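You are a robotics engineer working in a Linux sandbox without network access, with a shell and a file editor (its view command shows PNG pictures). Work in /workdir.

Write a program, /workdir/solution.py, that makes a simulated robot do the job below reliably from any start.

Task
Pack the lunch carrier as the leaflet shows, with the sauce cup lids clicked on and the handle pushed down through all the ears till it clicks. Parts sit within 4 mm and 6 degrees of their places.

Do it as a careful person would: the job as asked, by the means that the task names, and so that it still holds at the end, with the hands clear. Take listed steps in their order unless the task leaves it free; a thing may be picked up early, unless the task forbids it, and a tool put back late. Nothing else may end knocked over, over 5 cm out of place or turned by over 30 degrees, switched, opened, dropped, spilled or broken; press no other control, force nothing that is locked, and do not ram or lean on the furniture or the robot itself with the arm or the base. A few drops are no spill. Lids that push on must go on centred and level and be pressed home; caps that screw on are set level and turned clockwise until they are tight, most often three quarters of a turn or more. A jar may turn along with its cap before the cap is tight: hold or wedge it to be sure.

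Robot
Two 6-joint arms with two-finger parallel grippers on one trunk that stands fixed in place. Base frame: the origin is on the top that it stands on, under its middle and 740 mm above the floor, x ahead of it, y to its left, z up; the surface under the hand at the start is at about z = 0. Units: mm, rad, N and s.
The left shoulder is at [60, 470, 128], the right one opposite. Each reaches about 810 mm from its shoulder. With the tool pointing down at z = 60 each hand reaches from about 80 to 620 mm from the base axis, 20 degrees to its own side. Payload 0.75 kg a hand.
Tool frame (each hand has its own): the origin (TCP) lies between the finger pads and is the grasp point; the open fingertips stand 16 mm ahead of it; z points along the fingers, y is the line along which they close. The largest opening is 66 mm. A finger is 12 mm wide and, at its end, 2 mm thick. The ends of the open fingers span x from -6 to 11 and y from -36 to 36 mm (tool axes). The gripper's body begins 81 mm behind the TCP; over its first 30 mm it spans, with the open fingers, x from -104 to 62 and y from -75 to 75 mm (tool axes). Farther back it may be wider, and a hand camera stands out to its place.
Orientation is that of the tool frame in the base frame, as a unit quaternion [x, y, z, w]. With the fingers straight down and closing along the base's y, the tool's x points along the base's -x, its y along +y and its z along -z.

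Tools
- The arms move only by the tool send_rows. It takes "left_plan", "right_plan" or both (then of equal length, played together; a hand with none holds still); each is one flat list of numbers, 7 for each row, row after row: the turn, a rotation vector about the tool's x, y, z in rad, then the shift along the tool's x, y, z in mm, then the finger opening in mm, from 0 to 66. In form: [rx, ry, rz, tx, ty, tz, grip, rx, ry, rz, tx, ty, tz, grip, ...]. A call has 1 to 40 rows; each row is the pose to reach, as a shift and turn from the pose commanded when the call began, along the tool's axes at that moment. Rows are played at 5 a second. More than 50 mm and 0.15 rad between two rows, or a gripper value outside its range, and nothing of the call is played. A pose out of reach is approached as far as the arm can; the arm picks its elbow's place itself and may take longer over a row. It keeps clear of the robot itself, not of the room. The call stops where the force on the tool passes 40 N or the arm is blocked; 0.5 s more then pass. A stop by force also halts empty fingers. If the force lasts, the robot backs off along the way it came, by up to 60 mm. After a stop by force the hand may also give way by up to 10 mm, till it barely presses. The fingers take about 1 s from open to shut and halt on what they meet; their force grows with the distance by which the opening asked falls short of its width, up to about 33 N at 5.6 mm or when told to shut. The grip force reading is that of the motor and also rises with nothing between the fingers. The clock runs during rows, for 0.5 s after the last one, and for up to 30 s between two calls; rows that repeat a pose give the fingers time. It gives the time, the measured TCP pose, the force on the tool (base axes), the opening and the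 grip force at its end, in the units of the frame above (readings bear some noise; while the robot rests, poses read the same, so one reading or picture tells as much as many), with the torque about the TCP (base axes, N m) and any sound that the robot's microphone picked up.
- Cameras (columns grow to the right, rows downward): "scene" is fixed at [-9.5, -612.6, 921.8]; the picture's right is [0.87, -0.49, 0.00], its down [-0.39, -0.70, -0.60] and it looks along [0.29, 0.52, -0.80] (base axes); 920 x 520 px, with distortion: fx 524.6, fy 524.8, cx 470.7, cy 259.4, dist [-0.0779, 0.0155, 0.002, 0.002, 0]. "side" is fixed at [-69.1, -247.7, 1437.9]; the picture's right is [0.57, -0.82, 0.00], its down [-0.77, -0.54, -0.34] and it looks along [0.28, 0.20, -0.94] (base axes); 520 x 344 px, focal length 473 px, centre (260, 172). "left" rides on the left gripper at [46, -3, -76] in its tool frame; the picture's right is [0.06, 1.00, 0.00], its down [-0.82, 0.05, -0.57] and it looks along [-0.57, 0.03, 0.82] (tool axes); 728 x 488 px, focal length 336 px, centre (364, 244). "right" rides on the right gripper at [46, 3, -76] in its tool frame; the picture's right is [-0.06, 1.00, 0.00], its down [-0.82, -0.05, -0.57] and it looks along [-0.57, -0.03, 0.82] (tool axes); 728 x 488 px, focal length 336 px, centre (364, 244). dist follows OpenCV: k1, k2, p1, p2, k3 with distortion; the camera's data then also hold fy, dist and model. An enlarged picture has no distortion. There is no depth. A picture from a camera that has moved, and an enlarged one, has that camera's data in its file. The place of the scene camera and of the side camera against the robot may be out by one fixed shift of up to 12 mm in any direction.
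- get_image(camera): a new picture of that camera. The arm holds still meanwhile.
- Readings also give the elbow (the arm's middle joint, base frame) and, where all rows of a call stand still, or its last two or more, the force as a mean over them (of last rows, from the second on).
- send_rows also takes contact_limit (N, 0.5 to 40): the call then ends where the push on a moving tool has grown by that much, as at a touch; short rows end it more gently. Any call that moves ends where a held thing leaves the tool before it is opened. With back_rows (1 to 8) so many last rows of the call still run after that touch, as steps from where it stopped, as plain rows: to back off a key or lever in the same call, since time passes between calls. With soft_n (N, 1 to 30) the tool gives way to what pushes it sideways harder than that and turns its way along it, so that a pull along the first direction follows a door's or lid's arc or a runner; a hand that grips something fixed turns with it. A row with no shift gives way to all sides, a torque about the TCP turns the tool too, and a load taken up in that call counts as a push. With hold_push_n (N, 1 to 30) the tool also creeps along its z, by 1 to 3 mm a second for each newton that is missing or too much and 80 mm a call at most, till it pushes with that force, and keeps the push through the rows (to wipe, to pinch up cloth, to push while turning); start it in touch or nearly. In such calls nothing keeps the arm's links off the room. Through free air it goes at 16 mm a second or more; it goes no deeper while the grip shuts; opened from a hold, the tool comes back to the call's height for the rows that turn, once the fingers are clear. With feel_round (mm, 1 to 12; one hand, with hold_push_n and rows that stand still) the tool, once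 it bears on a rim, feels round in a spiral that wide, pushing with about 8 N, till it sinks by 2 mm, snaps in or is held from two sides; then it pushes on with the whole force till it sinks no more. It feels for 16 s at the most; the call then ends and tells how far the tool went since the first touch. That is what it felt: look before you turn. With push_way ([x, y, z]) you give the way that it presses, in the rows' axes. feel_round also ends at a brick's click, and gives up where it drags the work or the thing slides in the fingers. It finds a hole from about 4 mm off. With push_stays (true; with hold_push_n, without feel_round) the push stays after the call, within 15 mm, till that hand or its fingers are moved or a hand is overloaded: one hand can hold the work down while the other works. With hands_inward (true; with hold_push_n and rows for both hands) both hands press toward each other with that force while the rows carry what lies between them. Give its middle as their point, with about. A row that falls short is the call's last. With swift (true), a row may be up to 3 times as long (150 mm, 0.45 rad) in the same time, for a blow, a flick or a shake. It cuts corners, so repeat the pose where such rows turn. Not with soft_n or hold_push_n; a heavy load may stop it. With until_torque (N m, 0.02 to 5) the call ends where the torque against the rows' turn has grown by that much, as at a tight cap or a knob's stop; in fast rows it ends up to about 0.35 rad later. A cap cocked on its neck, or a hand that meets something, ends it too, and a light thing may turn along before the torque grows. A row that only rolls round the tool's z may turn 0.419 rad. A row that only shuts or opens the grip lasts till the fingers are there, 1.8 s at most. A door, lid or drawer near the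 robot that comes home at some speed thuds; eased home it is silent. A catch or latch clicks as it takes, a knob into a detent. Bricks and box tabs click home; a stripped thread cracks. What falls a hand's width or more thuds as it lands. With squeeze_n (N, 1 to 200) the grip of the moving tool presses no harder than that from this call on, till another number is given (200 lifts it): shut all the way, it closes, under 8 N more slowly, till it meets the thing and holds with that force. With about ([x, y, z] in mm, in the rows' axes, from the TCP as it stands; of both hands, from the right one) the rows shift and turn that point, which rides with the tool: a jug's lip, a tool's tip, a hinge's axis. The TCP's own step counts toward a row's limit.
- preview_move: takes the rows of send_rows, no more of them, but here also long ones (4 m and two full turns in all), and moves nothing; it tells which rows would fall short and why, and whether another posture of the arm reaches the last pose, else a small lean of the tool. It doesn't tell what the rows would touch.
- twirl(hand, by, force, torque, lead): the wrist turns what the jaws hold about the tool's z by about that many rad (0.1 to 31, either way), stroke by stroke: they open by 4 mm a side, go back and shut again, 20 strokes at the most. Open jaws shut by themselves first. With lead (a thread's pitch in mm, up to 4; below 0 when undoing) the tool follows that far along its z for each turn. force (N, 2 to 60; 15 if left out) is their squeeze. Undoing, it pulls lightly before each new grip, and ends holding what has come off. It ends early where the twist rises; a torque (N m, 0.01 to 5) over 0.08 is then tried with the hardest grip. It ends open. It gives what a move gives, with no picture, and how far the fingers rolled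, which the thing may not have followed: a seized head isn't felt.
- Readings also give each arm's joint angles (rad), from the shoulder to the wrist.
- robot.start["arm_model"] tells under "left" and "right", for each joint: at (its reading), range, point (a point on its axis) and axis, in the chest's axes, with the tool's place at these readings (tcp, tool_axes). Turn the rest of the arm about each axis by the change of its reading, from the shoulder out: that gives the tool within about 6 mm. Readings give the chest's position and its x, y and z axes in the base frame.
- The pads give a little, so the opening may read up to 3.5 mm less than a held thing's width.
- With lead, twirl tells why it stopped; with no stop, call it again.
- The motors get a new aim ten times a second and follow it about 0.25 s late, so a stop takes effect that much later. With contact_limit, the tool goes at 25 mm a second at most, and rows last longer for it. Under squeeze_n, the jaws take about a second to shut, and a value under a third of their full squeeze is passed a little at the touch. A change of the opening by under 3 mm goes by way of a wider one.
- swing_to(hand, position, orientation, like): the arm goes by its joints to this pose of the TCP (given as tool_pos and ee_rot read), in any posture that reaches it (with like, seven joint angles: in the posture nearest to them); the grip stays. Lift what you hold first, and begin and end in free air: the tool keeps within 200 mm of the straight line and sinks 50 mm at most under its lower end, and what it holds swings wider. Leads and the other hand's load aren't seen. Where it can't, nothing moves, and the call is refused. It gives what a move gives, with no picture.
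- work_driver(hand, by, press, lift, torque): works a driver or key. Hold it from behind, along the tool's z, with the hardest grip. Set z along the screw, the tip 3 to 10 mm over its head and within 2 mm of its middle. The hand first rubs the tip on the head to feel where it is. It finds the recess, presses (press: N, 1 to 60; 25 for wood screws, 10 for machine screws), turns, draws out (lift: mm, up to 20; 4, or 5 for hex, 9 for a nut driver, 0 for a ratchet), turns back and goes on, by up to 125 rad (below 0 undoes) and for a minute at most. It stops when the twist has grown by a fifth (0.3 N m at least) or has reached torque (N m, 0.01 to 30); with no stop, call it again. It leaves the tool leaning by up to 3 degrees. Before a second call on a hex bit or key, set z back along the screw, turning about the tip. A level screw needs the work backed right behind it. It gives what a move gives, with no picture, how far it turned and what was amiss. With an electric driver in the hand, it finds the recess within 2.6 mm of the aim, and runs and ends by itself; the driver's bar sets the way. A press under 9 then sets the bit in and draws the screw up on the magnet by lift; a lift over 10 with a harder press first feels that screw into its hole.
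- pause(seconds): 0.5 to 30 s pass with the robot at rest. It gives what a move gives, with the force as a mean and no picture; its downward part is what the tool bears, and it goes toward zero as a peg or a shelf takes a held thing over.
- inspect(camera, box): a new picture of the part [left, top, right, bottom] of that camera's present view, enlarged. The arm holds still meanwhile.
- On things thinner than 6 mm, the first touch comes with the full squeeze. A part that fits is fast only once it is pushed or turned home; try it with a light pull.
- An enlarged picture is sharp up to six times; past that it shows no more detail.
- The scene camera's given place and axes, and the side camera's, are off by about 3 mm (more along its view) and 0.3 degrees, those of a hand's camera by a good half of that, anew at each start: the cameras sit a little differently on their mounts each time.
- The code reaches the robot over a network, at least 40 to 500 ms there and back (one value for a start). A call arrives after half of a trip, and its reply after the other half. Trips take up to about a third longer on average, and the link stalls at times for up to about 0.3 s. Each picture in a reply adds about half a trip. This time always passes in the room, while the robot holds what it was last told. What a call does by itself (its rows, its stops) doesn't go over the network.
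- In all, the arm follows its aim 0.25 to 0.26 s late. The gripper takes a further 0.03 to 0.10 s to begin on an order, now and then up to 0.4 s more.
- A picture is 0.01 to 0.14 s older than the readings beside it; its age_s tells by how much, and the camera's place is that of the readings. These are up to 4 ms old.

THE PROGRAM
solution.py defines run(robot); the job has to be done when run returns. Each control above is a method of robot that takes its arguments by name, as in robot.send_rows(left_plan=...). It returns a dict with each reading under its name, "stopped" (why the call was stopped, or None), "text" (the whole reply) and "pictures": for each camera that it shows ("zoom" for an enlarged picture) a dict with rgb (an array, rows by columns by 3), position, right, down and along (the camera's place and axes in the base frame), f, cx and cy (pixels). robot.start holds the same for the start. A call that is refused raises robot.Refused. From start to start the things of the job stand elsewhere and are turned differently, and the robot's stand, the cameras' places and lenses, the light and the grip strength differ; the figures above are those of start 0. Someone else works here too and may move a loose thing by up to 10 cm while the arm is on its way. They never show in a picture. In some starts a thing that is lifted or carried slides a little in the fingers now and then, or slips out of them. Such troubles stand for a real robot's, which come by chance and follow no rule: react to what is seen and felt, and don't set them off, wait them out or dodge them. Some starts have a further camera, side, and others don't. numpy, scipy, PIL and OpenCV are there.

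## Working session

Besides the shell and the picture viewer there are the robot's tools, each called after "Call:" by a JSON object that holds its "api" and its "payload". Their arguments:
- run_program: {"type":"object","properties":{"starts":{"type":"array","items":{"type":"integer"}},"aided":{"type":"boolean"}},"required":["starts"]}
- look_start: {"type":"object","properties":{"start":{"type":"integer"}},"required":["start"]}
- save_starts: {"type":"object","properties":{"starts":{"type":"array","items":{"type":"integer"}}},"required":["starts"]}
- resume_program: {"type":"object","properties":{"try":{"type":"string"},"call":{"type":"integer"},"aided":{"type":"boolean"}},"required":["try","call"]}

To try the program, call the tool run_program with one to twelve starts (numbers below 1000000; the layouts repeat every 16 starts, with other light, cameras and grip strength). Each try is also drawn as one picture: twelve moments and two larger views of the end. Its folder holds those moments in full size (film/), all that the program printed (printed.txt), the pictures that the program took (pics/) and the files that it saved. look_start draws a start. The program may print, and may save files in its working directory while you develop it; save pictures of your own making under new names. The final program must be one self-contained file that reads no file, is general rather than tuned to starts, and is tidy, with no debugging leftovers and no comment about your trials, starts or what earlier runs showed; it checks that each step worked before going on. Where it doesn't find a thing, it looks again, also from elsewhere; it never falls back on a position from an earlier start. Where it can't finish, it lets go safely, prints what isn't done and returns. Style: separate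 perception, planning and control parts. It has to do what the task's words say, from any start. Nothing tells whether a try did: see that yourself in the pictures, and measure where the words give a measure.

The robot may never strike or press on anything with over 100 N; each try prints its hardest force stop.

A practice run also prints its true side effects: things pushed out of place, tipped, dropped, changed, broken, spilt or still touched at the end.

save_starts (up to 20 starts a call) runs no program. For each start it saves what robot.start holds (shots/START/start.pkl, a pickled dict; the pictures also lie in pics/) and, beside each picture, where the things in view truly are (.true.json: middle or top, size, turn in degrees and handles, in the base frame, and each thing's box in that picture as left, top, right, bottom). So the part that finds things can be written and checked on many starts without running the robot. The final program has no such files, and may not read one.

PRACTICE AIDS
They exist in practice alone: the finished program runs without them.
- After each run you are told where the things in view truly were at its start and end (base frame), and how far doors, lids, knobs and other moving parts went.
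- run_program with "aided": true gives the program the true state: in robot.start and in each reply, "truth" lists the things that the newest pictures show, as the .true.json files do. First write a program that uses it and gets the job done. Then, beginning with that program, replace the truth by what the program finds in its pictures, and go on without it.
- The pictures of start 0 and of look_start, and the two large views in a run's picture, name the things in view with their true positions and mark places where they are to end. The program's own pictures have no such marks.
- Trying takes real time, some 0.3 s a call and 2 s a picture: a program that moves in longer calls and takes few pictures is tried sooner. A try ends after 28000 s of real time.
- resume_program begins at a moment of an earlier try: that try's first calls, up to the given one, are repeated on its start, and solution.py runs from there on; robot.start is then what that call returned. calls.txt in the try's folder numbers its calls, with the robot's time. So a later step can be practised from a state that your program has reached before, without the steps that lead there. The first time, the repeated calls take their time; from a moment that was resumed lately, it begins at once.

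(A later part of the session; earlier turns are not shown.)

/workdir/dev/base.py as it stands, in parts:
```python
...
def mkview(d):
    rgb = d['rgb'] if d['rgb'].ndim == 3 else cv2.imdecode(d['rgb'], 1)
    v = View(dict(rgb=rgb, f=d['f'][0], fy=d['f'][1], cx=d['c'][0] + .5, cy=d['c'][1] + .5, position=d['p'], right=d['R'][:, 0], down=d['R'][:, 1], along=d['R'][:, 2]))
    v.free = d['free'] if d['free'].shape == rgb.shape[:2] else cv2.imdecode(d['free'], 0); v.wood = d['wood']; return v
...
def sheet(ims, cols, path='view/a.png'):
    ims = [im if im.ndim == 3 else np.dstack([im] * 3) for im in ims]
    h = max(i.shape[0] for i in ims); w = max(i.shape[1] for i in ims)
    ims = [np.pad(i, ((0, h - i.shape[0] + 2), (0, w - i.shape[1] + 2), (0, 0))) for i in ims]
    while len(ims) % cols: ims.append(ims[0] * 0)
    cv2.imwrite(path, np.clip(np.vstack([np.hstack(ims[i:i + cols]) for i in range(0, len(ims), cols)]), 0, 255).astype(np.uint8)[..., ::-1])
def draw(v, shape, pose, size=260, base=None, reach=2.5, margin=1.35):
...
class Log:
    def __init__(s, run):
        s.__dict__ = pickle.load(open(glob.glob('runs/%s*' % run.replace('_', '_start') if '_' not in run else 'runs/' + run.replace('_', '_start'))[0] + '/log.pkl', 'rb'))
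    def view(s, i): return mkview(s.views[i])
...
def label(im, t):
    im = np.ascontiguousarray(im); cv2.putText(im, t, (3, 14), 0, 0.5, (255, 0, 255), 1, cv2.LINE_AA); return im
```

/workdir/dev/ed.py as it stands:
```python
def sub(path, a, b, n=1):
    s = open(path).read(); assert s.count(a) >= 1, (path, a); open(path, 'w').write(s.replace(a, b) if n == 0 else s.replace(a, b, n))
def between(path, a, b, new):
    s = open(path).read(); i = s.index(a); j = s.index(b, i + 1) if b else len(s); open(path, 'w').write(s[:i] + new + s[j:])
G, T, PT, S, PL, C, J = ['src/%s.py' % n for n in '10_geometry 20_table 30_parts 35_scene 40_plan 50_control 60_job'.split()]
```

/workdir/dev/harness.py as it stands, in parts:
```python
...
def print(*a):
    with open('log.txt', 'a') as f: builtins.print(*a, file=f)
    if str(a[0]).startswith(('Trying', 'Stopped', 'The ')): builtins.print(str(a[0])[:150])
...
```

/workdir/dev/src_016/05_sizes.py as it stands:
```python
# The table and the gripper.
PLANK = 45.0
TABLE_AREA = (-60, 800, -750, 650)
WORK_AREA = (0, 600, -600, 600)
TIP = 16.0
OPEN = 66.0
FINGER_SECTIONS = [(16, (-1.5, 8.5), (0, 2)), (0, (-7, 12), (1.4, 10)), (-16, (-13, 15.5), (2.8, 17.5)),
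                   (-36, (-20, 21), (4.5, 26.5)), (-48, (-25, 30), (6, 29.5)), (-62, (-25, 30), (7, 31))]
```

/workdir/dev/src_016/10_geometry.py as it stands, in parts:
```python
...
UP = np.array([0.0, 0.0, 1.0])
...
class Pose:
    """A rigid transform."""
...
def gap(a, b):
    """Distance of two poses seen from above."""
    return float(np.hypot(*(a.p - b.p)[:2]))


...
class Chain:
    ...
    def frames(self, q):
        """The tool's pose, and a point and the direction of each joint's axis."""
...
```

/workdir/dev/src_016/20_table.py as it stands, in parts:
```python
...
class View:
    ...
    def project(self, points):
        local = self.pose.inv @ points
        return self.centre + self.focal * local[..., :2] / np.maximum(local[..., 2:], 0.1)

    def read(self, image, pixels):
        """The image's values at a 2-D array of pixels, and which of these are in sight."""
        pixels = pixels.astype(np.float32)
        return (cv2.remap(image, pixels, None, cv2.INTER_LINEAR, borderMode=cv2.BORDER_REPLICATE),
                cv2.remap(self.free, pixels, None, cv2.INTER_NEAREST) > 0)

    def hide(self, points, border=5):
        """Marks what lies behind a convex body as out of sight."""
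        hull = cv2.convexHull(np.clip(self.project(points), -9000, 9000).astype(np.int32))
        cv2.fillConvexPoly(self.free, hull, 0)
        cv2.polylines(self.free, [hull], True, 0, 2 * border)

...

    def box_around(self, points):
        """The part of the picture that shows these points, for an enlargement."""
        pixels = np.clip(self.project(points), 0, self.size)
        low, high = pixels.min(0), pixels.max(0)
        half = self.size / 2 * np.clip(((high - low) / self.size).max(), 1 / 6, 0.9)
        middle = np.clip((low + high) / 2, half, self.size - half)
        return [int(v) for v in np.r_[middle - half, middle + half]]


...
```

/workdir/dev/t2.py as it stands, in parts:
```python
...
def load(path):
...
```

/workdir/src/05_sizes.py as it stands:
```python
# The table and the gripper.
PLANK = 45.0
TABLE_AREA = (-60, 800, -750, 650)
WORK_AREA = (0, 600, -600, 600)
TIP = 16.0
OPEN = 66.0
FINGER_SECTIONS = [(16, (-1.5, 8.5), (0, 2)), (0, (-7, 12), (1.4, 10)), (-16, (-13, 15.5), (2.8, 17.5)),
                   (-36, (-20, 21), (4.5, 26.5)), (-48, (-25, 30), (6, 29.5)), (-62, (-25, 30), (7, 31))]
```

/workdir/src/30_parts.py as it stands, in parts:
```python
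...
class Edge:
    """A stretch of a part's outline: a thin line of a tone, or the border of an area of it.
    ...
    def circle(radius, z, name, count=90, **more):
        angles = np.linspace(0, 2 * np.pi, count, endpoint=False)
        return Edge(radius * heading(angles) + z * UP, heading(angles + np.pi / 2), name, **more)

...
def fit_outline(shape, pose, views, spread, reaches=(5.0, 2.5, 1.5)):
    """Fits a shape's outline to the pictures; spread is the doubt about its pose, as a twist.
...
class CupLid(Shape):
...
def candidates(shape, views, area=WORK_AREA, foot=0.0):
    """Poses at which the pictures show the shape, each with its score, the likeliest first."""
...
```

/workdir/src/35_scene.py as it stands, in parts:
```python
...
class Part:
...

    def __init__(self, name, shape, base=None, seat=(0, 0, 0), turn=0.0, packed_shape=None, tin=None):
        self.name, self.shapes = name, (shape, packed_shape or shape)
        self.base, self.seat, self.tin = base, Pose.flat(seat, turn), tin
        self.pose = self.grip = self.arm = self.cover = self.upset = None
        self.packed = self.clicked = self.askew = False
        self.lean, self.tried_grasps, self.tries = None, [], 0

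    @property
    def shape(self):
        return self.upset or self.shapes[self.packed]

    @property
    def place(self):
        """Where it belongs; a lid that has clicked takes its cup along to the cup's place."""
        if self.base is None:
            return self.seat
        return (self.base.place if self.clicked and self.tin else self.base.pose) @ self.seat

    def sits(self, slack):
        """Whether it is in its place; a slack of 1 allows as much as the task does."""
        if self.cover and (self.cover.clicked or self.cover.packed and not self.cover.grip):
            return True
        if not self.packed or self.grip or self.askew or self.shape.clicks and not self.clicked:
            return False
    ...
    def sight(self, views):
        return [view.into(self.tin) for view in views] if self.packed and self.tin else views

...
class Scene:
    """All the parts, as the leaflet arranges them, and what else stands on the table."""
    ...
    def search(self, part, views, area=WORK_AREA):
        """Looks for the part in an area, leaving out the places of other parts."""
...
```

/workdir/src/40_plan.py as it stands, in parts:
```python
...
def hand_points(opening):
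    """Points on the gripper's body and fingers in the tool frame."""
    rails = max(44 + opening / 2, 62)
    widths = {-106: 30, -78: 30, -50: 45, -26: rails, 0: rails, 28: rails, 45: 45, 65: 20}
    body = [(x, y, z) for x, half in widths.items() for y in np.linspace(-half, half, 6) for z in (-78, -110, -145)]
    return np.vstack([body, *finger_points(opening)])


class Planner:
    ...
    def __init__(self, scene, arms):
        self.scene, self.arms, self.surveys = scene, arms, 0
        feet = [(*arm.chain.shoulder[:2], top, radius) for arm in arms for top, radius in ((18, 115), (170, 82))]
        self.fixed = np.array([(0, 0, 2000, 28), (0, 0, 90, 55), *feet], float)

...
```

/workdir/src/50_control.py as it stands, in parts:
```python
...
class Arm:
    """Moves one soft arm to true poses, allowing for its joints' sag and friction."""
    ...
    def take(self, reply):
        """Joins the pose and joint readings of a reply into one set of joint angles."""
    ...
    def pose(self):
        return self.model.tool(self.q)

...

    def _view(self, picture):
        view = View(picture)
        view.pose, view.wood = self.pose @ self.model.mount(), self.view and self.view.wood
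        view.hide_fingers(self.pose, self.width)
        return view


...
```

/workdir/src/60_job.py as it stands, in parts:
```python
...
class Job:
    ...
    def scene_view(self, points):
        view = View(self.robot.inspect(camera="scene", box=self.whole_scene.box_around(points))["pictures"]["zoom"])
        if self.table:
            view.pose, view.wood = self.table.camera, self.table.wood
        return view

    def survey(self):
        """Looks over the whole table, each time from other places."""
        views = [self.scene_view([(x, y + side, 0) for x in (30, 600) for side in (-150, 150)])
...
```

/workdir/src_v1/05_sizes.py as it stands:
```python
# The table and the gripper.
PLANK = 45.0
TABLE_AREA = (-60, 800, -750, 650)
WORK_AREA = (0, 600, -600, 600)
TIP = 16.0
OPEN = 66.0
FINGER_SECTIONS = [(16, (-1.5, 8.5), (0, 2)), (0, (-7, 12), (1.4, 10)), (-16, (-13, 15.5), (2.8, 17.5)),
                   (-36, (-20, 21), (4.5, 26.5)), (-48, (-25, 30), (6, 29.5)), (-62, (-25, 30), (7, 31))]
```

```bash
cd /workdir && sed -n 318,334p runs/024_start39/log.txt | cut -c1-200 | sed 's/te\[.*ye/ye/'; sed -n 342,356p runs/024_start39/log.txt | cut -c1-200| sed 's/te\[.*ye/ye/'; sed -n 1,22p runs/024_start37/log.txt | cut -c1-200
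```

```text
   go #387 miss [-0.3  0.1 -0.5]
   grip #388 right width 15.3 force 31.8
   go #389 miss [-0.6  0.4 -2.4] held [248.1 -70.8  62.8] yaw 108.7 tilt [0.3 0.1] F [-6.2, -7.6, -5.8] ye[200, -24, 118]/-15/0 ca[423, -159, 180]/-88/2
   fit163 Handle v3 share 0.86 moved [-0.8 -1.6  0.4] [-0.  0. -0.] -> [ -0.8 102.6 154.7]
   fit164 WholeHandle v3 share 0.79 moved [-0.5 -0.6  0.4] [ 0.5 -0.1  0.8] -> [  1.3  98.7 157.3]
   fit165 TinLid v3 share 0.91 moved [-0.1  0.7 -0. ] [0. 0. 0.] -> [196.8 -18.8 138.9]
   go #404 miss [ 1.6 -1.3 -2.3] held [ -1.6   1.  130.3] yaw -0.1 tilt [-0.1 -0.1] F [-0.7, 2.3, 3.6] ye[200, -24, 118]/-15/0 ca[201, -24, 247]/-16/0
   go #405 miss [ 2.2 -0.9  0.7] held [ -3.1   0.7 133.3] yaw -0.2 tilt [ 0.2 -0.1] F [3.8, 11.2, 4.7] ye[200, -24, 118]/-15/0 ca[202, -24, 250]/-16/0
   go #406 miss [-0.3 -0.5  1.1] held [  0.5   0.9 133.7] yaw -0.1 tilt [-0.1 -0.1] F [2.8, 10.6, 5.7] ye[200, -24, 118]/-15/0 ca[200, -23, 250]/-16/0
   go #407 miss [-0.4  0.7 -0.4] held [  1.1  -0.4 132.2] yaw -0.0 tilt [-0.2 -0.1] F [3.8, 10.2, 5.9] ye[200, -24, 118]/-15/0 ca[199, -22, 249]/-16/0
   go #408 miss [ 1.9 -1.   0.4] held [ -3.3   1.2 133. ] yaw -0.1 tilt [ 0.4 -0.2] F [3.7, 10.8, 5.7] ye[200, -24, 118]/-15/0 ca[202, -24, 250]/-16/1
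   go #409 miss [-0.3 -0.3  0.8] held [  1.    0.2 133.4] yaw -0.1 tilt [-0.2  0.1] F [3.5, 10.5, 5.0] ye[200, -24, 118]/-15/0 ca[200, -23, 250]/-16/0
   fit166 WholeHandle v1 share 0.84 moved [ 0.2  0.  -0.2] [0.3 0.2 0. ] -> [  1.5  98.8 157.1]
   fit167 WholeHandle v1 share 0.85 moved [ 0.4  0.8 -0.5] [ 0.6 -0.  -0.4] -> [  1.7  99.6 156.8]
   go #413 miss [-1.6 -1.3  8.5] held [  2.8  -2.3 114.2] yaw -0.2 tilt [-0.3  1.7] F [3.3, 8.4, 7.2] ye[200, -24, 118]/-15/0 ca[197, -23, 230]/-16/1
   go #414 miss [ 0.2  0.2 -1.4] held [  2.2  -1.8 137.8] yaw -0.1 tilt [-0.2  1.5] F [-2.1, -8.4, -8.1] ye[200, -24, 118]/-15/0 ca[198, -23, 254]/-15/1
   TROUBLE ('the carrier handle does not go into the ears',) ['work', 'work', 'advance', 'advance', 'pack', 'push_in']
   go #415 miss [ 1.3  0.2 -1.1] held [ -1.1  -0.5 142.5] yaw 0.1 tilt [-0. -0.] F [-3.6, -9.2, -9.0] ye[200, -24, 118]/-15/0 ca[201, -23, 259]/-15/1
   fit168 Handle v3 share 0.85 moved [-0.   1.6 -0.8] [ 0. -0.  0.] -> [  1.4 100.3 156.3]
   fit169 WholeHandle v3 share 0.77 moved [ 0.2  0.2 -0.2] [-0.3 -0.2 -0.9] -> [ -0.3 102.9 154.5]
   fit170 TinLid v3 share 0.90 moved [-0.1  0.1 -0. ] [0. 0. 0.] -> [196.6 -18.7 138.9]
   go #428 miss [ 1.4 -1.1  1.2] held [ -1.5   0.2 133.8] yaw -0.1 tilt [-0.   0.2] F [4.5, 10.3, 5.0] ye[200, -24, 118]/-15/0 ca[203, -22, 250]/-16/0
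   go #429 miss [-1.8  0.3 -0.2] held [  2.3  -0.2 132.4] yaw 0.0 tilt [-0.2  0.1] F [3.3, 11.1, 5.4] ye[200, -24, 118]/-15/0 ca[200, -20, 249]/-16/0
   go #430 miss [ 1.4 -0.7  0.9] held [ -3.3   0.4 133.5] yaw 0.0 tilt [ 0.5 -0. ] F [3.6, 10.8, 5.6] ye[200, -24, 118]/-15/0 ca[204, -22, 250]/-16/1
   go #431 miss [ 0.5 -0.1 -0.1] held [  0.1  -0.4 132.5] yaw -0.2 tilt [-0.2  0.1] F [2.6, 11.2, 5.2] ye[200, -24, 118]/-15/0 ca[202, -21, 249]/-16/0
   fit171 WholeHandle v1 share 0.75 moved [ 0.9 -0.  -0. ] [ 0.  -0.1  0. ] -> [  0.6 102.9 154.4]
   fit172 WholeHandle v1 share 0.85 moved [ 2.1  0.4 -0.1] [ 0.1  0.2 -0.2] -> [  1.7 103.4 154.3]
   go #435 miss [-0.6  0.3  0.9] held [  1.3  -0.3 133.5] yaw -0.0 tilt [-0.2  0. ] F [3.9, 11.1, 5.6] ye[200, -24, 118]/-15/0 ca[200, -19, 250]/-16/0
   go #436 miss [-1.1 -0.2  0.7] held [  1.2  -0.2 133.3] yaw -0.0 tilt [-0.1  0.2] F [3.6, 9.8, 4.7] ye[200, -24, 118]/-15/0 ca[199, -20, 250]/-16/0
   go #437 miss [ 1.  -0.6  0.5] held [ -2.1   0.3 133.1] yaw -0.1 tilt [0.3 0. ] F [2.6, 12.0, 5.5] ye[200, -24, 118]/-15/0 ca[202, -21, 249]/-16/0
   go #438 miss [ 0.7 -0.4  0.1] held [ -0.4  -0.4 132.7] yaw 0.1 tilt [-0.1  0.2] F [2.5, 11.5, 5.3] ye[200, -24, 118]/-15/0 ca[201, -20, 249]/-16/0
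   fit173 WholeHandle v1 share 0.86 moved [-0.2 -0.  -0.3] [ 0.1  0.1 -0. ] -> [  1.6 103.4 154.1]
STEP survey after call 0 t=0 cpu 0
   TROUBLE ('not to be seen: sauce cup lid',) ['run', 'work', 'work', 'advance', 'advance', 'survey']
Trying again: not to be seen: sauce cup lid
  TRUE teal tin [ 0.  0. 26.] yaw 0 tilt 0
  SEEN 
STEP recover after call 33 t=43 cpu 13
  TRUE teal tin [ 0.  0. 26.] yaw 0 tilt 0
  SEEN 
STEP survey after call 33 t=43 cpu 13
   TROUBLE ('not to be seen: sauce cup lid',) ['run', 'work', 'work', 'advance', 'advance', 'survey']
Trying again: not to be seen: sauce cup lid
  TRUE teal tin [ 0.  0. 26.] yaw 0 tilt 0
  SEEN 
STEP recover after call 67 t=103 cpu 16
  TRUE teal tin [ 0.  0. 26.] yaw 0 tilt 0
  SEEN 
STEP survey after call 67 t=103 cpu 16
  TRUE teal tin [ 0.  0. 26.] yaw 0 tilt 0
  SEEN 
STEP 1 teal tin after call 101 t=154 cpu 19
   fit42 Tin v1 share 0.99 moved [-0.2 -0.1  0. ] [ 0. -0.  0.] -> [279.8 -91.5   0. ]
   go #108 miss [-2.6  1.3  1. ]
```

```bash
cd /workdir && cat > dev/u7.py <<'E'
exec(open('dev/base.py').read())
L=Log('024_37'); ims=[]
for n in (33,67,101):
    views=[mkview(d) for d in L.views if d['n']==n]
    sh=CupLid(); sh.least=0.1; c=candidates(sh,views,(40,140,270,370)); print(n,len(views),[(round(float(s),2),p.p) for s,p in c])
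    p=Pose((82,308,0)) if not c else c[0][1]
    p=fit_outline(sh,p,views,(5,5,.1,1e-4,1e-4,.1),(8.,4.))[0]
    q,share,cov=fit_outline(sh,p,views,(4,4,1e-3,1e-4,1e-4,1e-4)); print(q.p,share)
    row=[label(im,str(i)) for i,im in enumerate(draw(v,sh,q,150,margin=2) for v in views) if im is not None]; ims+=(row[-10:]+[row[0]*0]*10)[:10]
sheet(ims,10)
E
python3 dev/u7.py
```

```text
33 16 [(0.39, array([ 84., 306.,   0.])), (0.13, array([ 96., 284.,   0.])), (0.11, array([ 96., 328.,   0.]))]
[ 78.79 306.47  -0.02] 0.6510263929618768
67 16 [(0.29, array([ 86., 304.,   0.])), (0.13, array([ 94., 280.,   0.])), (0.12, array([ 98., 326.,   0.]))]
[ 78.61 306.26  -0.01] 0.6599326599326599
101 16 [(0.43, array([ 84., 306.,   0.])), (0.1, array([ 96., 284.,   0.]))]
[ 80.13 307.03  -0.02] 0.7233333333333334
```

View /workdir/view/a.png

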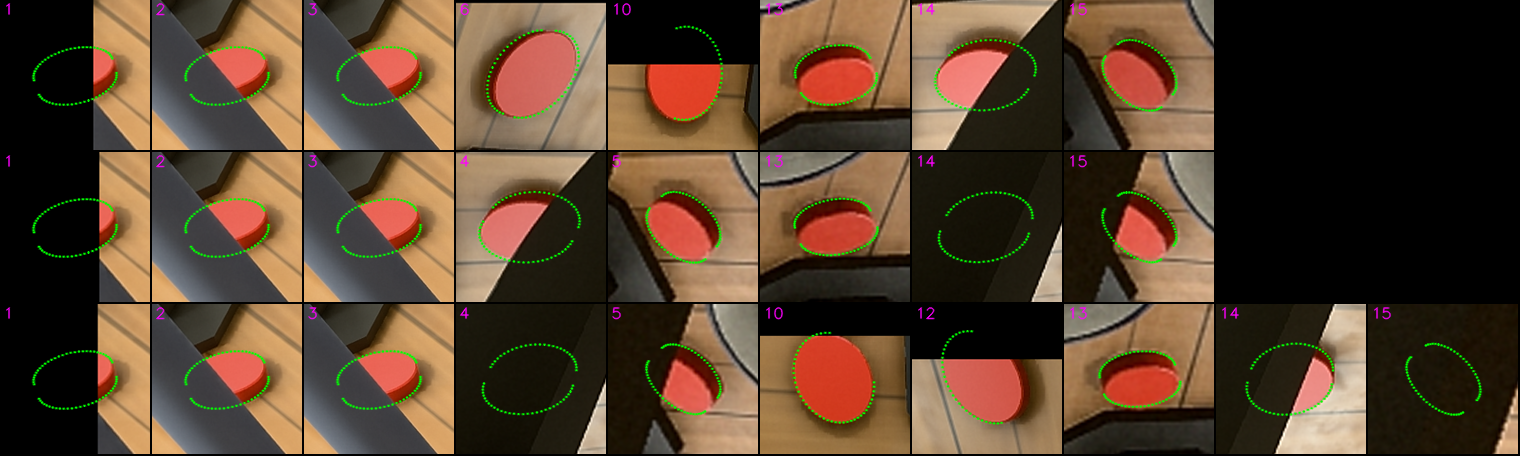

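```bash
cd /workdir && cat > dev/margins.py <<'E'
exec(open('dev/base.py').read())
import os
_c=candidates; LASTC=[]
def candidates(*a,**k):
    r=_c(*a,**k); LASTC[:]=r; return r
for d in sorted(sum([glob.glob('runs/%s*'%a) for a in sys.argv[1:]],[])):
    run=d[5:].replace('_start','_'); L=Log(run)
    if not L.views or L.views[0]['n']>40: continue
    views=[mkview(v) for v in L.views if v['n']==L.views[0]['n']]
    sc=Scene(); out=[]
    for part in sc.parts:
        part.shape.least=0.15
        sh=sc.search(part,views)
        if not sh: out.append('MISS '+part.name); continue
        s=min(LASTC,key=lambda c:gap(c[1],part.pose))[0]
        n={Tin:3,Cup:2,CupLid:2,Roll:2}.get(type(part.shape),1)
        out.append('%s %d/%d'%(type(part.shape).__name__[:4],100*s,100*sh)+('(%d)'%(100*LASTC[n][0]) if len(LASTC)>n and LASTC[n][0]>.22 else ''))
    print(run,' '.join(out))
E
python3 dev/margins.py 024 > /tmp/m1 & python3 dev/margins.py 020 016 > /tmp/m2; wait; cat /tmp/m1 /tmp/m2
```

```text
024_19 Tin 80/95 Tin 67/72 Tin 61/84 Hand 77/81(27) TinL 66/78 CupL 76/91 CupL 63/78 Cup 94/99(31) Cup 94/99(31) Roll 88/92(43) Roll 87/92(43)
024_21 Tin 74/93 Tin 74/91 Tin 68/88 Hand 73/84(29) TinL 88/93 CupL 70/99 CupL 61/83 Cup 93/99(28) Cup 87/87(28) Roll 88/87(35) Roll 82/92(35)
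024_23 Tin 64/90 Tin 64/73 Tin 49/72 Hand 70/80(26) TinL 82/85 CupL 76/95 CupL 74/90 Cup 92/98(24) Cup 91/97(24) Roll 88/78(44) Roll 71/93(44)
024_28 Tin 74/95 Tin 76/82 Tin 75/92 Hand 71/87(27) TinL 91/89 CupL 70/96 CupL 68/93 Cup 92/99(32) Cup 91/100(32) Roll 63/57(39) Roll 59/68(39)
024_33 Tin 74/96 Tin 73/90 Tin 75/91 Hand 77/86(29) TinL 93/99 CupL 71/66 CupL 67/84 Cup 91/97(33) Cup 90/93(33) Roll 87/92(50) Roll 83/92(50)
024_34 Tin 74/97 Tin 75/82 Tin 41/58 Hand 73/87(25) TinL 89/97 CupL 78/91 CupL 78/88 Cup 94/99(31) Cup 94/98(31) Roll 83/90(41) Roll 81/92(41)
024_35 Tin 74/93 Tin 84/83 Tin 73/91 Hand 74/80(26) TinL 74/86 CupL 73/97 CupL 69/96 Cup 93/100(32) Cup 93/100(32) Roll 74/82(42) Roll 66/74(42)
024_36 Tin 74/97 Tin 76/87 Tin 71/94 Hand 68/79(26) TinL 65/69 CupL 69/92 CupL 56/86 Cup 94/99(28) Cup 92/96(28) Roll 71/92(45) Roll 54/67(45)
024_37 Tin 66/80 Tin 81/93 Tin 77/91 Hand 53/79(23) TinL 89/95 CupL 60/87 CupL 38/65 Cup 92/99(26) Cup 90/100(26) Roll 77/87(34) Roll 54/88(34)
024_38 Tin 72/93 Tin 76/80 Tin 70/87 Hand 76/81(29) TinL 81/89 CupL 77/92 CupL 75/88 Cup 93/100(30) Cup 91/98(30) Roll 86/81(43) Roll 55/78(43)
024_39 Tin 72/92 Tin 73/85 Tin 75/89 Hand 75/83(27) TinL 70/74 CupL 77/92 CupL 73/94 Cup 93/100(31) Cup 91/98(31) Roll 81/80(42) Roll 68/48(42)
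024_40 Tin 71/93 Tin 77/88 Tin 76/89 Hand 70/86(24) TinL 79/86(30) CupL 74/98 CupL 73/88 Cup 94/91(28) Cup 91/90(28) Roll 79/65(38) Roll 61/93(38)
016_11 Tin 72/98 Tin 72/84 Tin 73/87 Hand 78/86(31) TinL 74/81 CupL 75/94 CupL 73/87 Cup 94/99(30) Cup 92/96(30) Roll 89/70(47) Roll 85/83(47)
016_12 Tin 55/78 Tin 63/67 Tin 71/90 Hand 73/79(26) TinL 90/92 CupL 78/89 CupL 74/87 Cup 91/100(30) Cup 91/96(30) Roll 89/88(41) Roll 82/62(41)
016_14 Tin 82/96 Tin 81/86 Tin 76/92 Hand 78/82(28) TinL 69/76 CupL 71/99 CupL 70/98 Cup 94/98(29) Cup 93/100(29) Roll 78/90(41) Roll 66/93(41)
016_15 Tin 69/94 Tin 72/81 Tin 74/90 Hand 78/75(30) TinL 86/86 CupL 70/70 CupL 68/77 Cup 93/98(29) Cup 91/93(29) Roll 90/92(42) Roll 87/90(42)
016_16 Tin 73/96 Tin 78/85 Tin 70/91 Hand 75/77(28) TinL 90/91 CupL 79/99 CupL 77/83 Cup 94/99(26) Cup 92/99(26) Roll 83/95(47) Roll 82/90(47)
016_17 Tin 65/80 Tin 72/85 Tin 56/76 Hand 58/85(24) TinL 91/100 CupL 77/96 CupL 73/84 Cup 93/98(27) Cup 91/93(27) Roll 87/94(46) Roll 85/87(46)
016_20 Tin 81/94 Tin 85/85 Tin 80/95 Hand 71/84(23) TinL 70/71(25) CupL 77/98 CupL 76/86 Cup 93/99(28) Cup 93/99(28) Roll 86/66(45) Roll 67/93(45)
016_21 Tin 74/93 Tin 74/91 Tin 68/87 Hand 73/86(30) TinL 88/93 CupL 70/100 CupL 61/87 Cup 93/100(28) Cup 88/88(28) Roll 88/89(35) Roll 83/92(35)
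020_17 Tin 64/79 Tin 72/87 Tin 56/77 Hand 58/84(24) TinL 90/100 CupL 77/97 CupL 73/89 Cup 93/100(28) Cup 91/93(28) Roll 87/94(47) Roll 85/87(47)
020_18 Tin 78/97 Tin 78/82 Tin 68/84 Hand 75/86(26) TinL 70/78 CupL 76/92 CupL 75/96 Cup 94/100(28) Cup 93/99(28) Roll 84/90(47) Roll 82/88(47)
020_19 Tin 80/95 Tin 67/72 Tin 61/85 Hand 76/80(27) TinL 66/78 CupL 76/92 CupL 63/78 Cup 94/99(30) Cup 94/100(30) Roll 88/95(43) Roll 87/92(43)
020_22 Tin 76/93 Tin 84/81 Tin 70/86 Hand 70/81(28) TinL 82/84(22) CupL 82/98 CupL 77/93 Cup 93/99(30) Cup 92/98(30) Roll 87/89(40) Roll 70/82(40)
020_23 Tin 64/91 Tin 64/74 Tin 48/73 Hand 70/81(26) TinL 82/85 CupL 76/95 CupL 74/92 Cup 92/100(24) Cup 91/99(24) Roll 88/74(44) Roll 71/94(44)
020_24 Tin 73/91 Tin 73/87 Tin 71/89 Hand 74/91(26) TinL 76/80 CupL 78/99 CupL 77/91 Cup 94/98(27) Cup 92/100(27) Roll 87/75(47) Roll 80/93(47)
020_25 Tin 78/95 Tin 68/71 Tin 69/86 Hand 75/86(28) TinL 76/87(24) CupL 78/95 CupL 77/86 Cup 93/99(29) Cup 85/89(29) Roll 86/74(42) Roll 81/95(42)
020_26 Tin 75/95 Tin 74/77 Tin 72/94 Hand 76/90(27) TinL 69/77 CupL 74/94 CupL 71/84 Cup 92/98(26) Cup 91/97(26) Roll 84/92(49) Roll 80/85(49)
020_27 Tin 72/94 Tin 77/81 Tin 57/77 Hand 70/83(26) TinL 91/85(27) CupL 73/81 CupL 47/52 Cup 94/100(24) Cup 92/99(24) Roll 88/61(44) Roll 84/84(44)
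020_28 Tin 74/95 Tin 76/82 Tin 75/93 Hand 71/89(26) TinL 91/90 CupL 70/96 CupL 68/92 Cup 92/99(31) Cup 91/99(31) Roll 63/58(38) Roll 59/68(38)
020_29 Tin 71/93 Tin 64/82 Tin 70/92 Hand 75/77(26) TinL 70/74 CupL 64/83 CupL 55/85 Cup 93/99(36) Cup 92/99(36) Roll 72/69(52) Roll 60/82(52)
020_30 Tin 72/96 Tin 76/83 Tin 74/90 Hand 79/85(29) TinL 88/90 CupL 78/92 CupL 76/93 Cup 94/100(33) Cup 93/99(33) Roll 86/87(41) Roll 82/92(41)
```

```bash
cd /workdir && cat > dev/e6.py <<'E'
exec(open('dev/ed.py').read())
sub(T,'''    def box_around(self''','''    def hide_rod(self, a, b, radius):
        centres = np.linspace(a, b, 40)
        for pixel, depth in zip(self.project(centres).astype(int), (self.pose.inv @ centres)[:, 2]):
            if depth > 2 * radius:
                cv2.circle(self.free, pixel.tolist(), int(radius * self.focal[0] / depth), 0, -1)

    def box_around(self''')
sub(C,'''    def _view(self, picture):''','''    def hide_in(self, view):
        """Marks what lies behind this arm as out of sight."""
        shoulder, elbow, wrist = self.chain.frames(self.q)[1][[1, 2, 4]]
        view.hide_rod(shoulder, elbow, 42)
        view.hide_rod(elbow, wrist, 36)
        if view is not self.view:
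            view.hide_rod(wrist, self.pose @ (0, 0, -70), 60)

    def _view(self, picture):''')
E
python3 dev/e6.py; cat > dev/u8.py <<'E'
exec(open('dev/base.py').read())
start=pickle.load(open('shots/0/start.pkl','rb'))
class R: pass
R.start=start
def masked(L):
    arms=[Arm(R,s) for s in('left','right')]
    n0=L.views[0]['n']; views=[mkview(v) for v in L.views if v['n']==n0]; it=iter(views); first=next(r for _,_,_,r in L.log if 'left_joint angles' in r)
    for a in arms: a.take(first)
    for n,name,kw,r in L.log:
        if n>n0: break
        if 'left_joint angles' in r:
            for a in arms: a.take(r)
        if name in('inspect','get_image'):
            v=next(it)
            for a in arms:
                a.view=v if kw['camera']==a.side else None
                a.hide_in(v)
            v.hide_rod(0*UP,800*UP,28)
    return views
if __name__=='__main__' and len(sys.argv)==2:
    vs=masked(Log(sys.argv[1])); ims=[]
    for v in vs:
        im=v.rgb.copy(); im[v.free==0,1]+=70; ims.append(cv2.resize(im,(390,250)))
    sheet(ims,4)
E
python3 dev/u8.py 024_34
```

```text
(no output)
```

View /workdir/view/a.png

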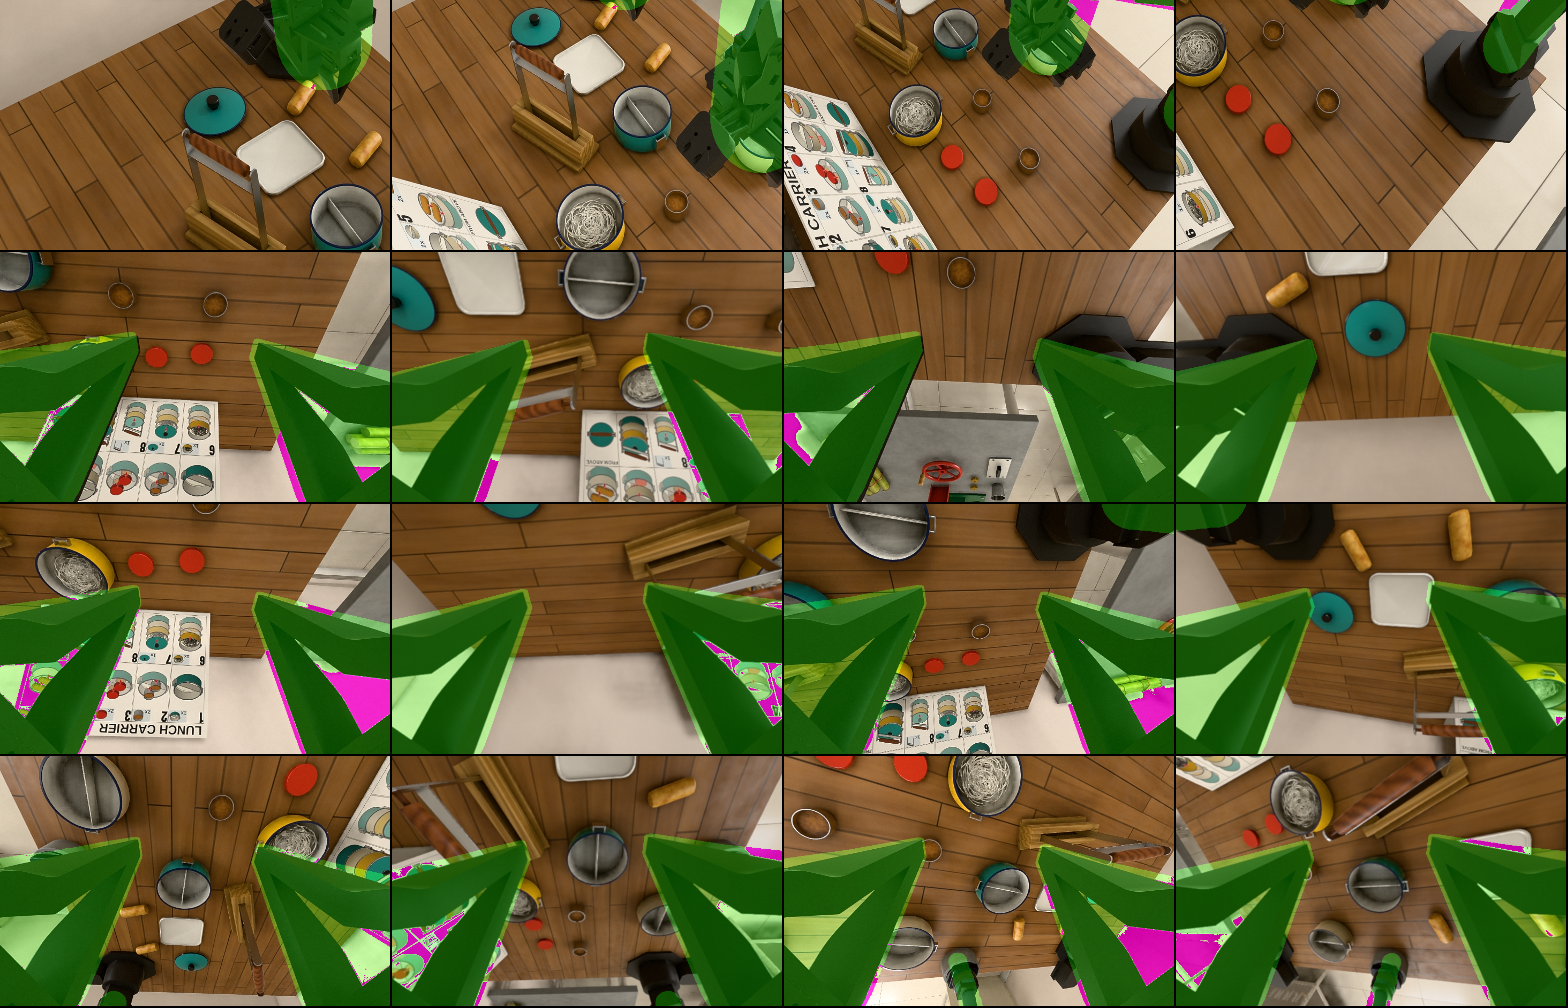

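```bash
cd /workdir && cat > dev/e6.py <<'E'
exec(open('dev/ed.py').read())
between(T,'    def hide_rod','    def box_around(self','')
between(C,'    def hide_in','    def _view(self','')
sub(C,'''    @property
    def heard_click''','''    @property
    def limbs(self):
        """Clouds of points round the upper arm, the forearm and the hand."""
        ends = [joint + Edge.circle(42, 0, "", 8).points for joint in self.chain.frames(self.q)[1][[1, 2, 4]]]
        ends.append(self.pose @ hand_points(self.width))
        return [np.vstack(pair) for pair in zip(ends, ends[1:])]

    @property
    def heard_click''')
sub(J,'''self.table.camera, self.table.wood
        return view''','''self.table.camera, self.table.wood
        mast = np.vstack([Edge.circle(MAST, z, "", 8).points for z in (0, 600)])
        for body in (mast, *self.arms[0].limbs, *self.arms[1].limbs):
            view.hide(body)
        return view''')
sub(PL,'(0, 0, 2000, 28)','(0, 0, 2000, MAST)')
sub('src/05_sizes.py','TIP = 16.0','MAST = 28.0\nTIP = 16.0')
sub('src/05_sizes.py','# The table and the gripper.','# The table and the robot.')
sub('dev/u8.py','''            for a in arms:
                a.view=v if kw['camera']==a.side else None
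                a.hide_in(v)
            v.hide_rod(0*UP,800*UP,28)''','''            if kw['camera']=='scene':
                for b in (np.vstack([Edge.circle(MAST, z, "", 8).points for z in (0, 600)]),*arms[0].limbs,*arms[1].limbs): v.hide(b)''')
sub('dev/u8.py',"if __name__=='__main__' and len(sys.argv)==2:\n    vs=masked(Log(sys.argv[1]))","if 'u8' in sys.argv[0]:\n    vs=sum([masked(Log(a))[:4] for a in sys.argv[1:]],[])")
sub('dev/margins.py',"exec(open('dev/base.py').read())","exec(open('dev/u8.py').read())")
sub('dev/margins.py',"views=[mkview(v) for v in L.views if v['n']==L.views[0]['n']]","views=masked(L)")
E
python3 dev/e6.py; python3 dev/u8.py 024_34 024_37 020_27 024_39; python3 dev/margins.py 024 > /tmp/m1 & python3 dev/margins.py 020_start2[379] > /tmp/m2; wait; cat /tmp/m1 /tmp/m2
```

```text
024_19 Tin 80/95 Tin 80/82 Tin 70/92 Hand 69/81(28) TinL 84/88 CupL 75/90 CupL 64/85 Cup 94/99(31) Cup 94/99(31) Roll 88/92(41) Roll 87/92(41)
024_21 Tin 74/93 Tin 74/91 Tin 68/88 Hand 73/84(29) TinL 88/93 CupL 70/99 CupL 63/82 Cup 93/99(28) Cup 87/87(28) Roll 88/87(35) Roll 82/92(35)
024_23 Tin 65/93 Tin 70/78 Tin 56/84 Hand 70/81(26) TinL 82/85 CupL 76/95 CupL 74/90 Cup 92/98(32) Cup 91/97(32) Roll 88/78(44) Roll 71/93(44)
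024_28 Tin 74/95 Tin 76/82 Tin 75/92 Hand 71/87(27) TinL 91/89 CupL 70/96 CupL 68/93 Cup 92/99(32) Cup 88/100(32) Roll 85/88(39) Roll 79/66(39)
024_33 Tin 74/96 Tin 73/90 Tin 75/91 Hand 77/86(29) TinL 93/99 CupL 71/66 CupL 67/84 Cup 91/97(33) Cup 90/93(33) Roll 87/92(50) Roll 83/92(50)
024_34 Tin 74/97 Tin 75/82 Tin 50/76 Hand 73/87(25) TinL 89/97 CupL 78/91 CupL 78/88 Cup 94/99(34) Cup 94/98(34) Roll 84/90(41) Roll 83/90(41)
024_35 Tin 74/95 Tin 84/83 Tin 73/91 Hand 74/80(26) TinL 74/86 CupL 73/97 CupL 69/96 Cup 93/100(36) Cup 93/100(36) Roll 84/81(42) Roll 83/84(42)
024_36 Tin 74/97 Tin 76/87 Tin 71/94 Hand 68/79(26) TinL 86/81 CupL 69/92 CupL 56/86 Cup 94/99(28) Cup 92/96(28) Roll 78/94(45) Roll 69/72(45)
024_37 Tin 66/80 Tin 81/93 Tin 77/91 Hand 53/79(23) TinL 89/95 CupL 60/87 CupL 41/58 Cup 92/99(26) Cup 90/100(26) Roll 77/87(34) Roll 54/88(34)
024_38 Tin 72/93 Tin 76/80 Tin 70/87 Hand 76/81(29) TinL 81/89 CupL 77/92 CupL 75/88 Cup 93/100(30) Cup 91/98(30) Roll 86/81(43) Roll 81/98(43)
024_39 Tin 72/92 Tin 73/85 Tin 73/90 Hand 75/83(27) TinL 86/88 CupL 77/92 CupL 73/92 Cup 93/100(31) Cup 91/98(31) Roll 83/53(42) Roll 81/80(42)
024_40 Tin 71/93 Tin 77/88 Tin 76/89 Hand 70/86(24) TinL 80/84(30) CupL 74/98 CupL 73/88 Cup 94/91(28) Cup 91/90(28) Roll 84/69(37) Roll 61/93(37)
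020_23 Tin 65/95 Tin 70/78 Tin 55/85 Hand 70/80(26) TinL 82/85 CupL 76/95 CupL 74/92 Cup 92/100(32) Cup 91/99(32) Roll 88/74(44) Roll 71/94(44)
020_27 Tin 72/94 Tin 77/81 Tin 54/75 Hand 70/83(26) TinL 91/85(27) CupL 73/81 CupL 47/52 Cup 94/100(27) Cup 89/98(27) Roll 88/61(44) Roll 84/84(44)
020_29 Tin 71/93 Tin 64/82 Tin 70/92 Hand 75/77(26) TinL 85/85 CupL 64/83 CupL 52/78 Cup 93/99(36) Cup 92/99(36) Roll 81/95(52) Roll 72/69(52)
```

View /workdir/view/a.png

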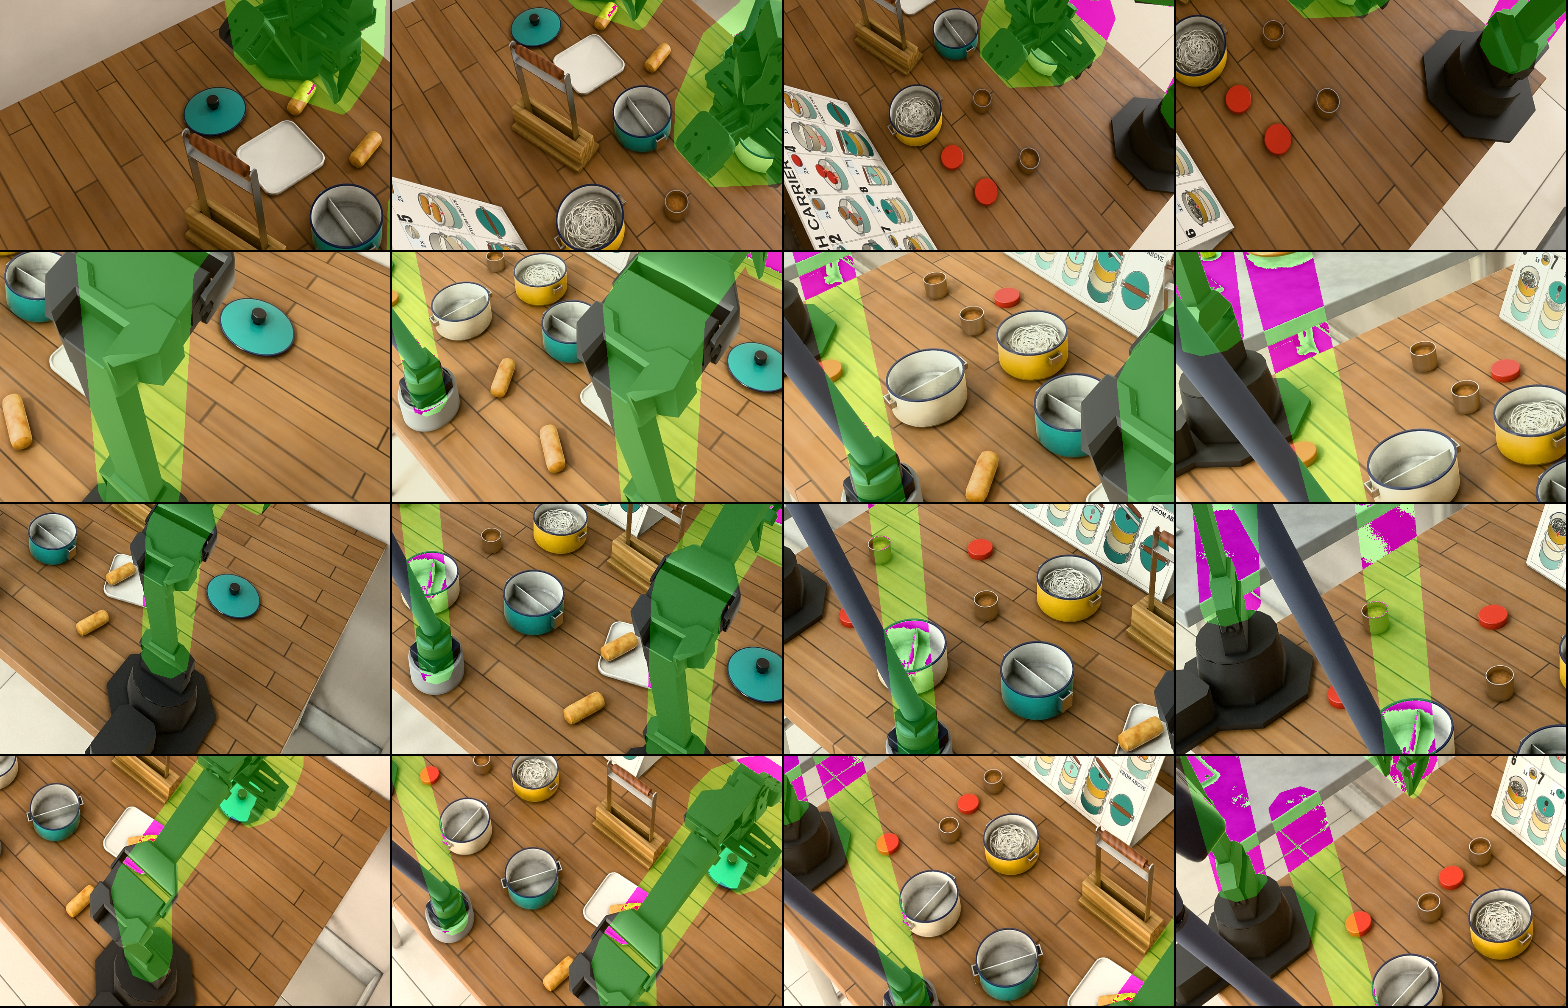

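```bash
cd /workdir && cat > dev/u9.py <<'E'
exec(open('dev/base.py').read())
for run,i,pts in (('024_37',3,[(0,66),(150,245)]),('020_27',3,[(75,20),(205,245)]),('024_39',2,[(0,166),(110,245)]),('024_39',1,[(0,95),(45,145)])):
    v=Log(run).view(i)
    for p in pts:
        px=np.array(p)*v.size/(390,250); ray=v.pose.R@np.r_[(px-v.centre)/v.focal,1]
        print(run,v.pose.p,v.pose.p-ray*v.pose.p[1]/ray[1])
E
python3 dev/u9.py
```

```text
024_37 [-259.77 -660.9   687.26] [-96.41   0.   386.26]
024_37 [-259.77 -660.9   687.26] [-12.28   0.   163.95]
020_27 [-599.54 -751.26 1017.05] [-156.76   -0.    530.65]
020_27 [-599.54 -751.26 1017.05] [-43.52   0.   211.46]
024_39 [-297.49 -705.05 1210.61] [-144.25    0.    405.31]
024_39 [-297.49 -705.05 1210.61] [-33.23   0.    81.72]
024_39 [-297.49 -705.05 1210.61] [-73.03   0.   310.38]
024_39 [-297.49 -705.05 1210.61] [-23.12   0.    99.9 ]
```

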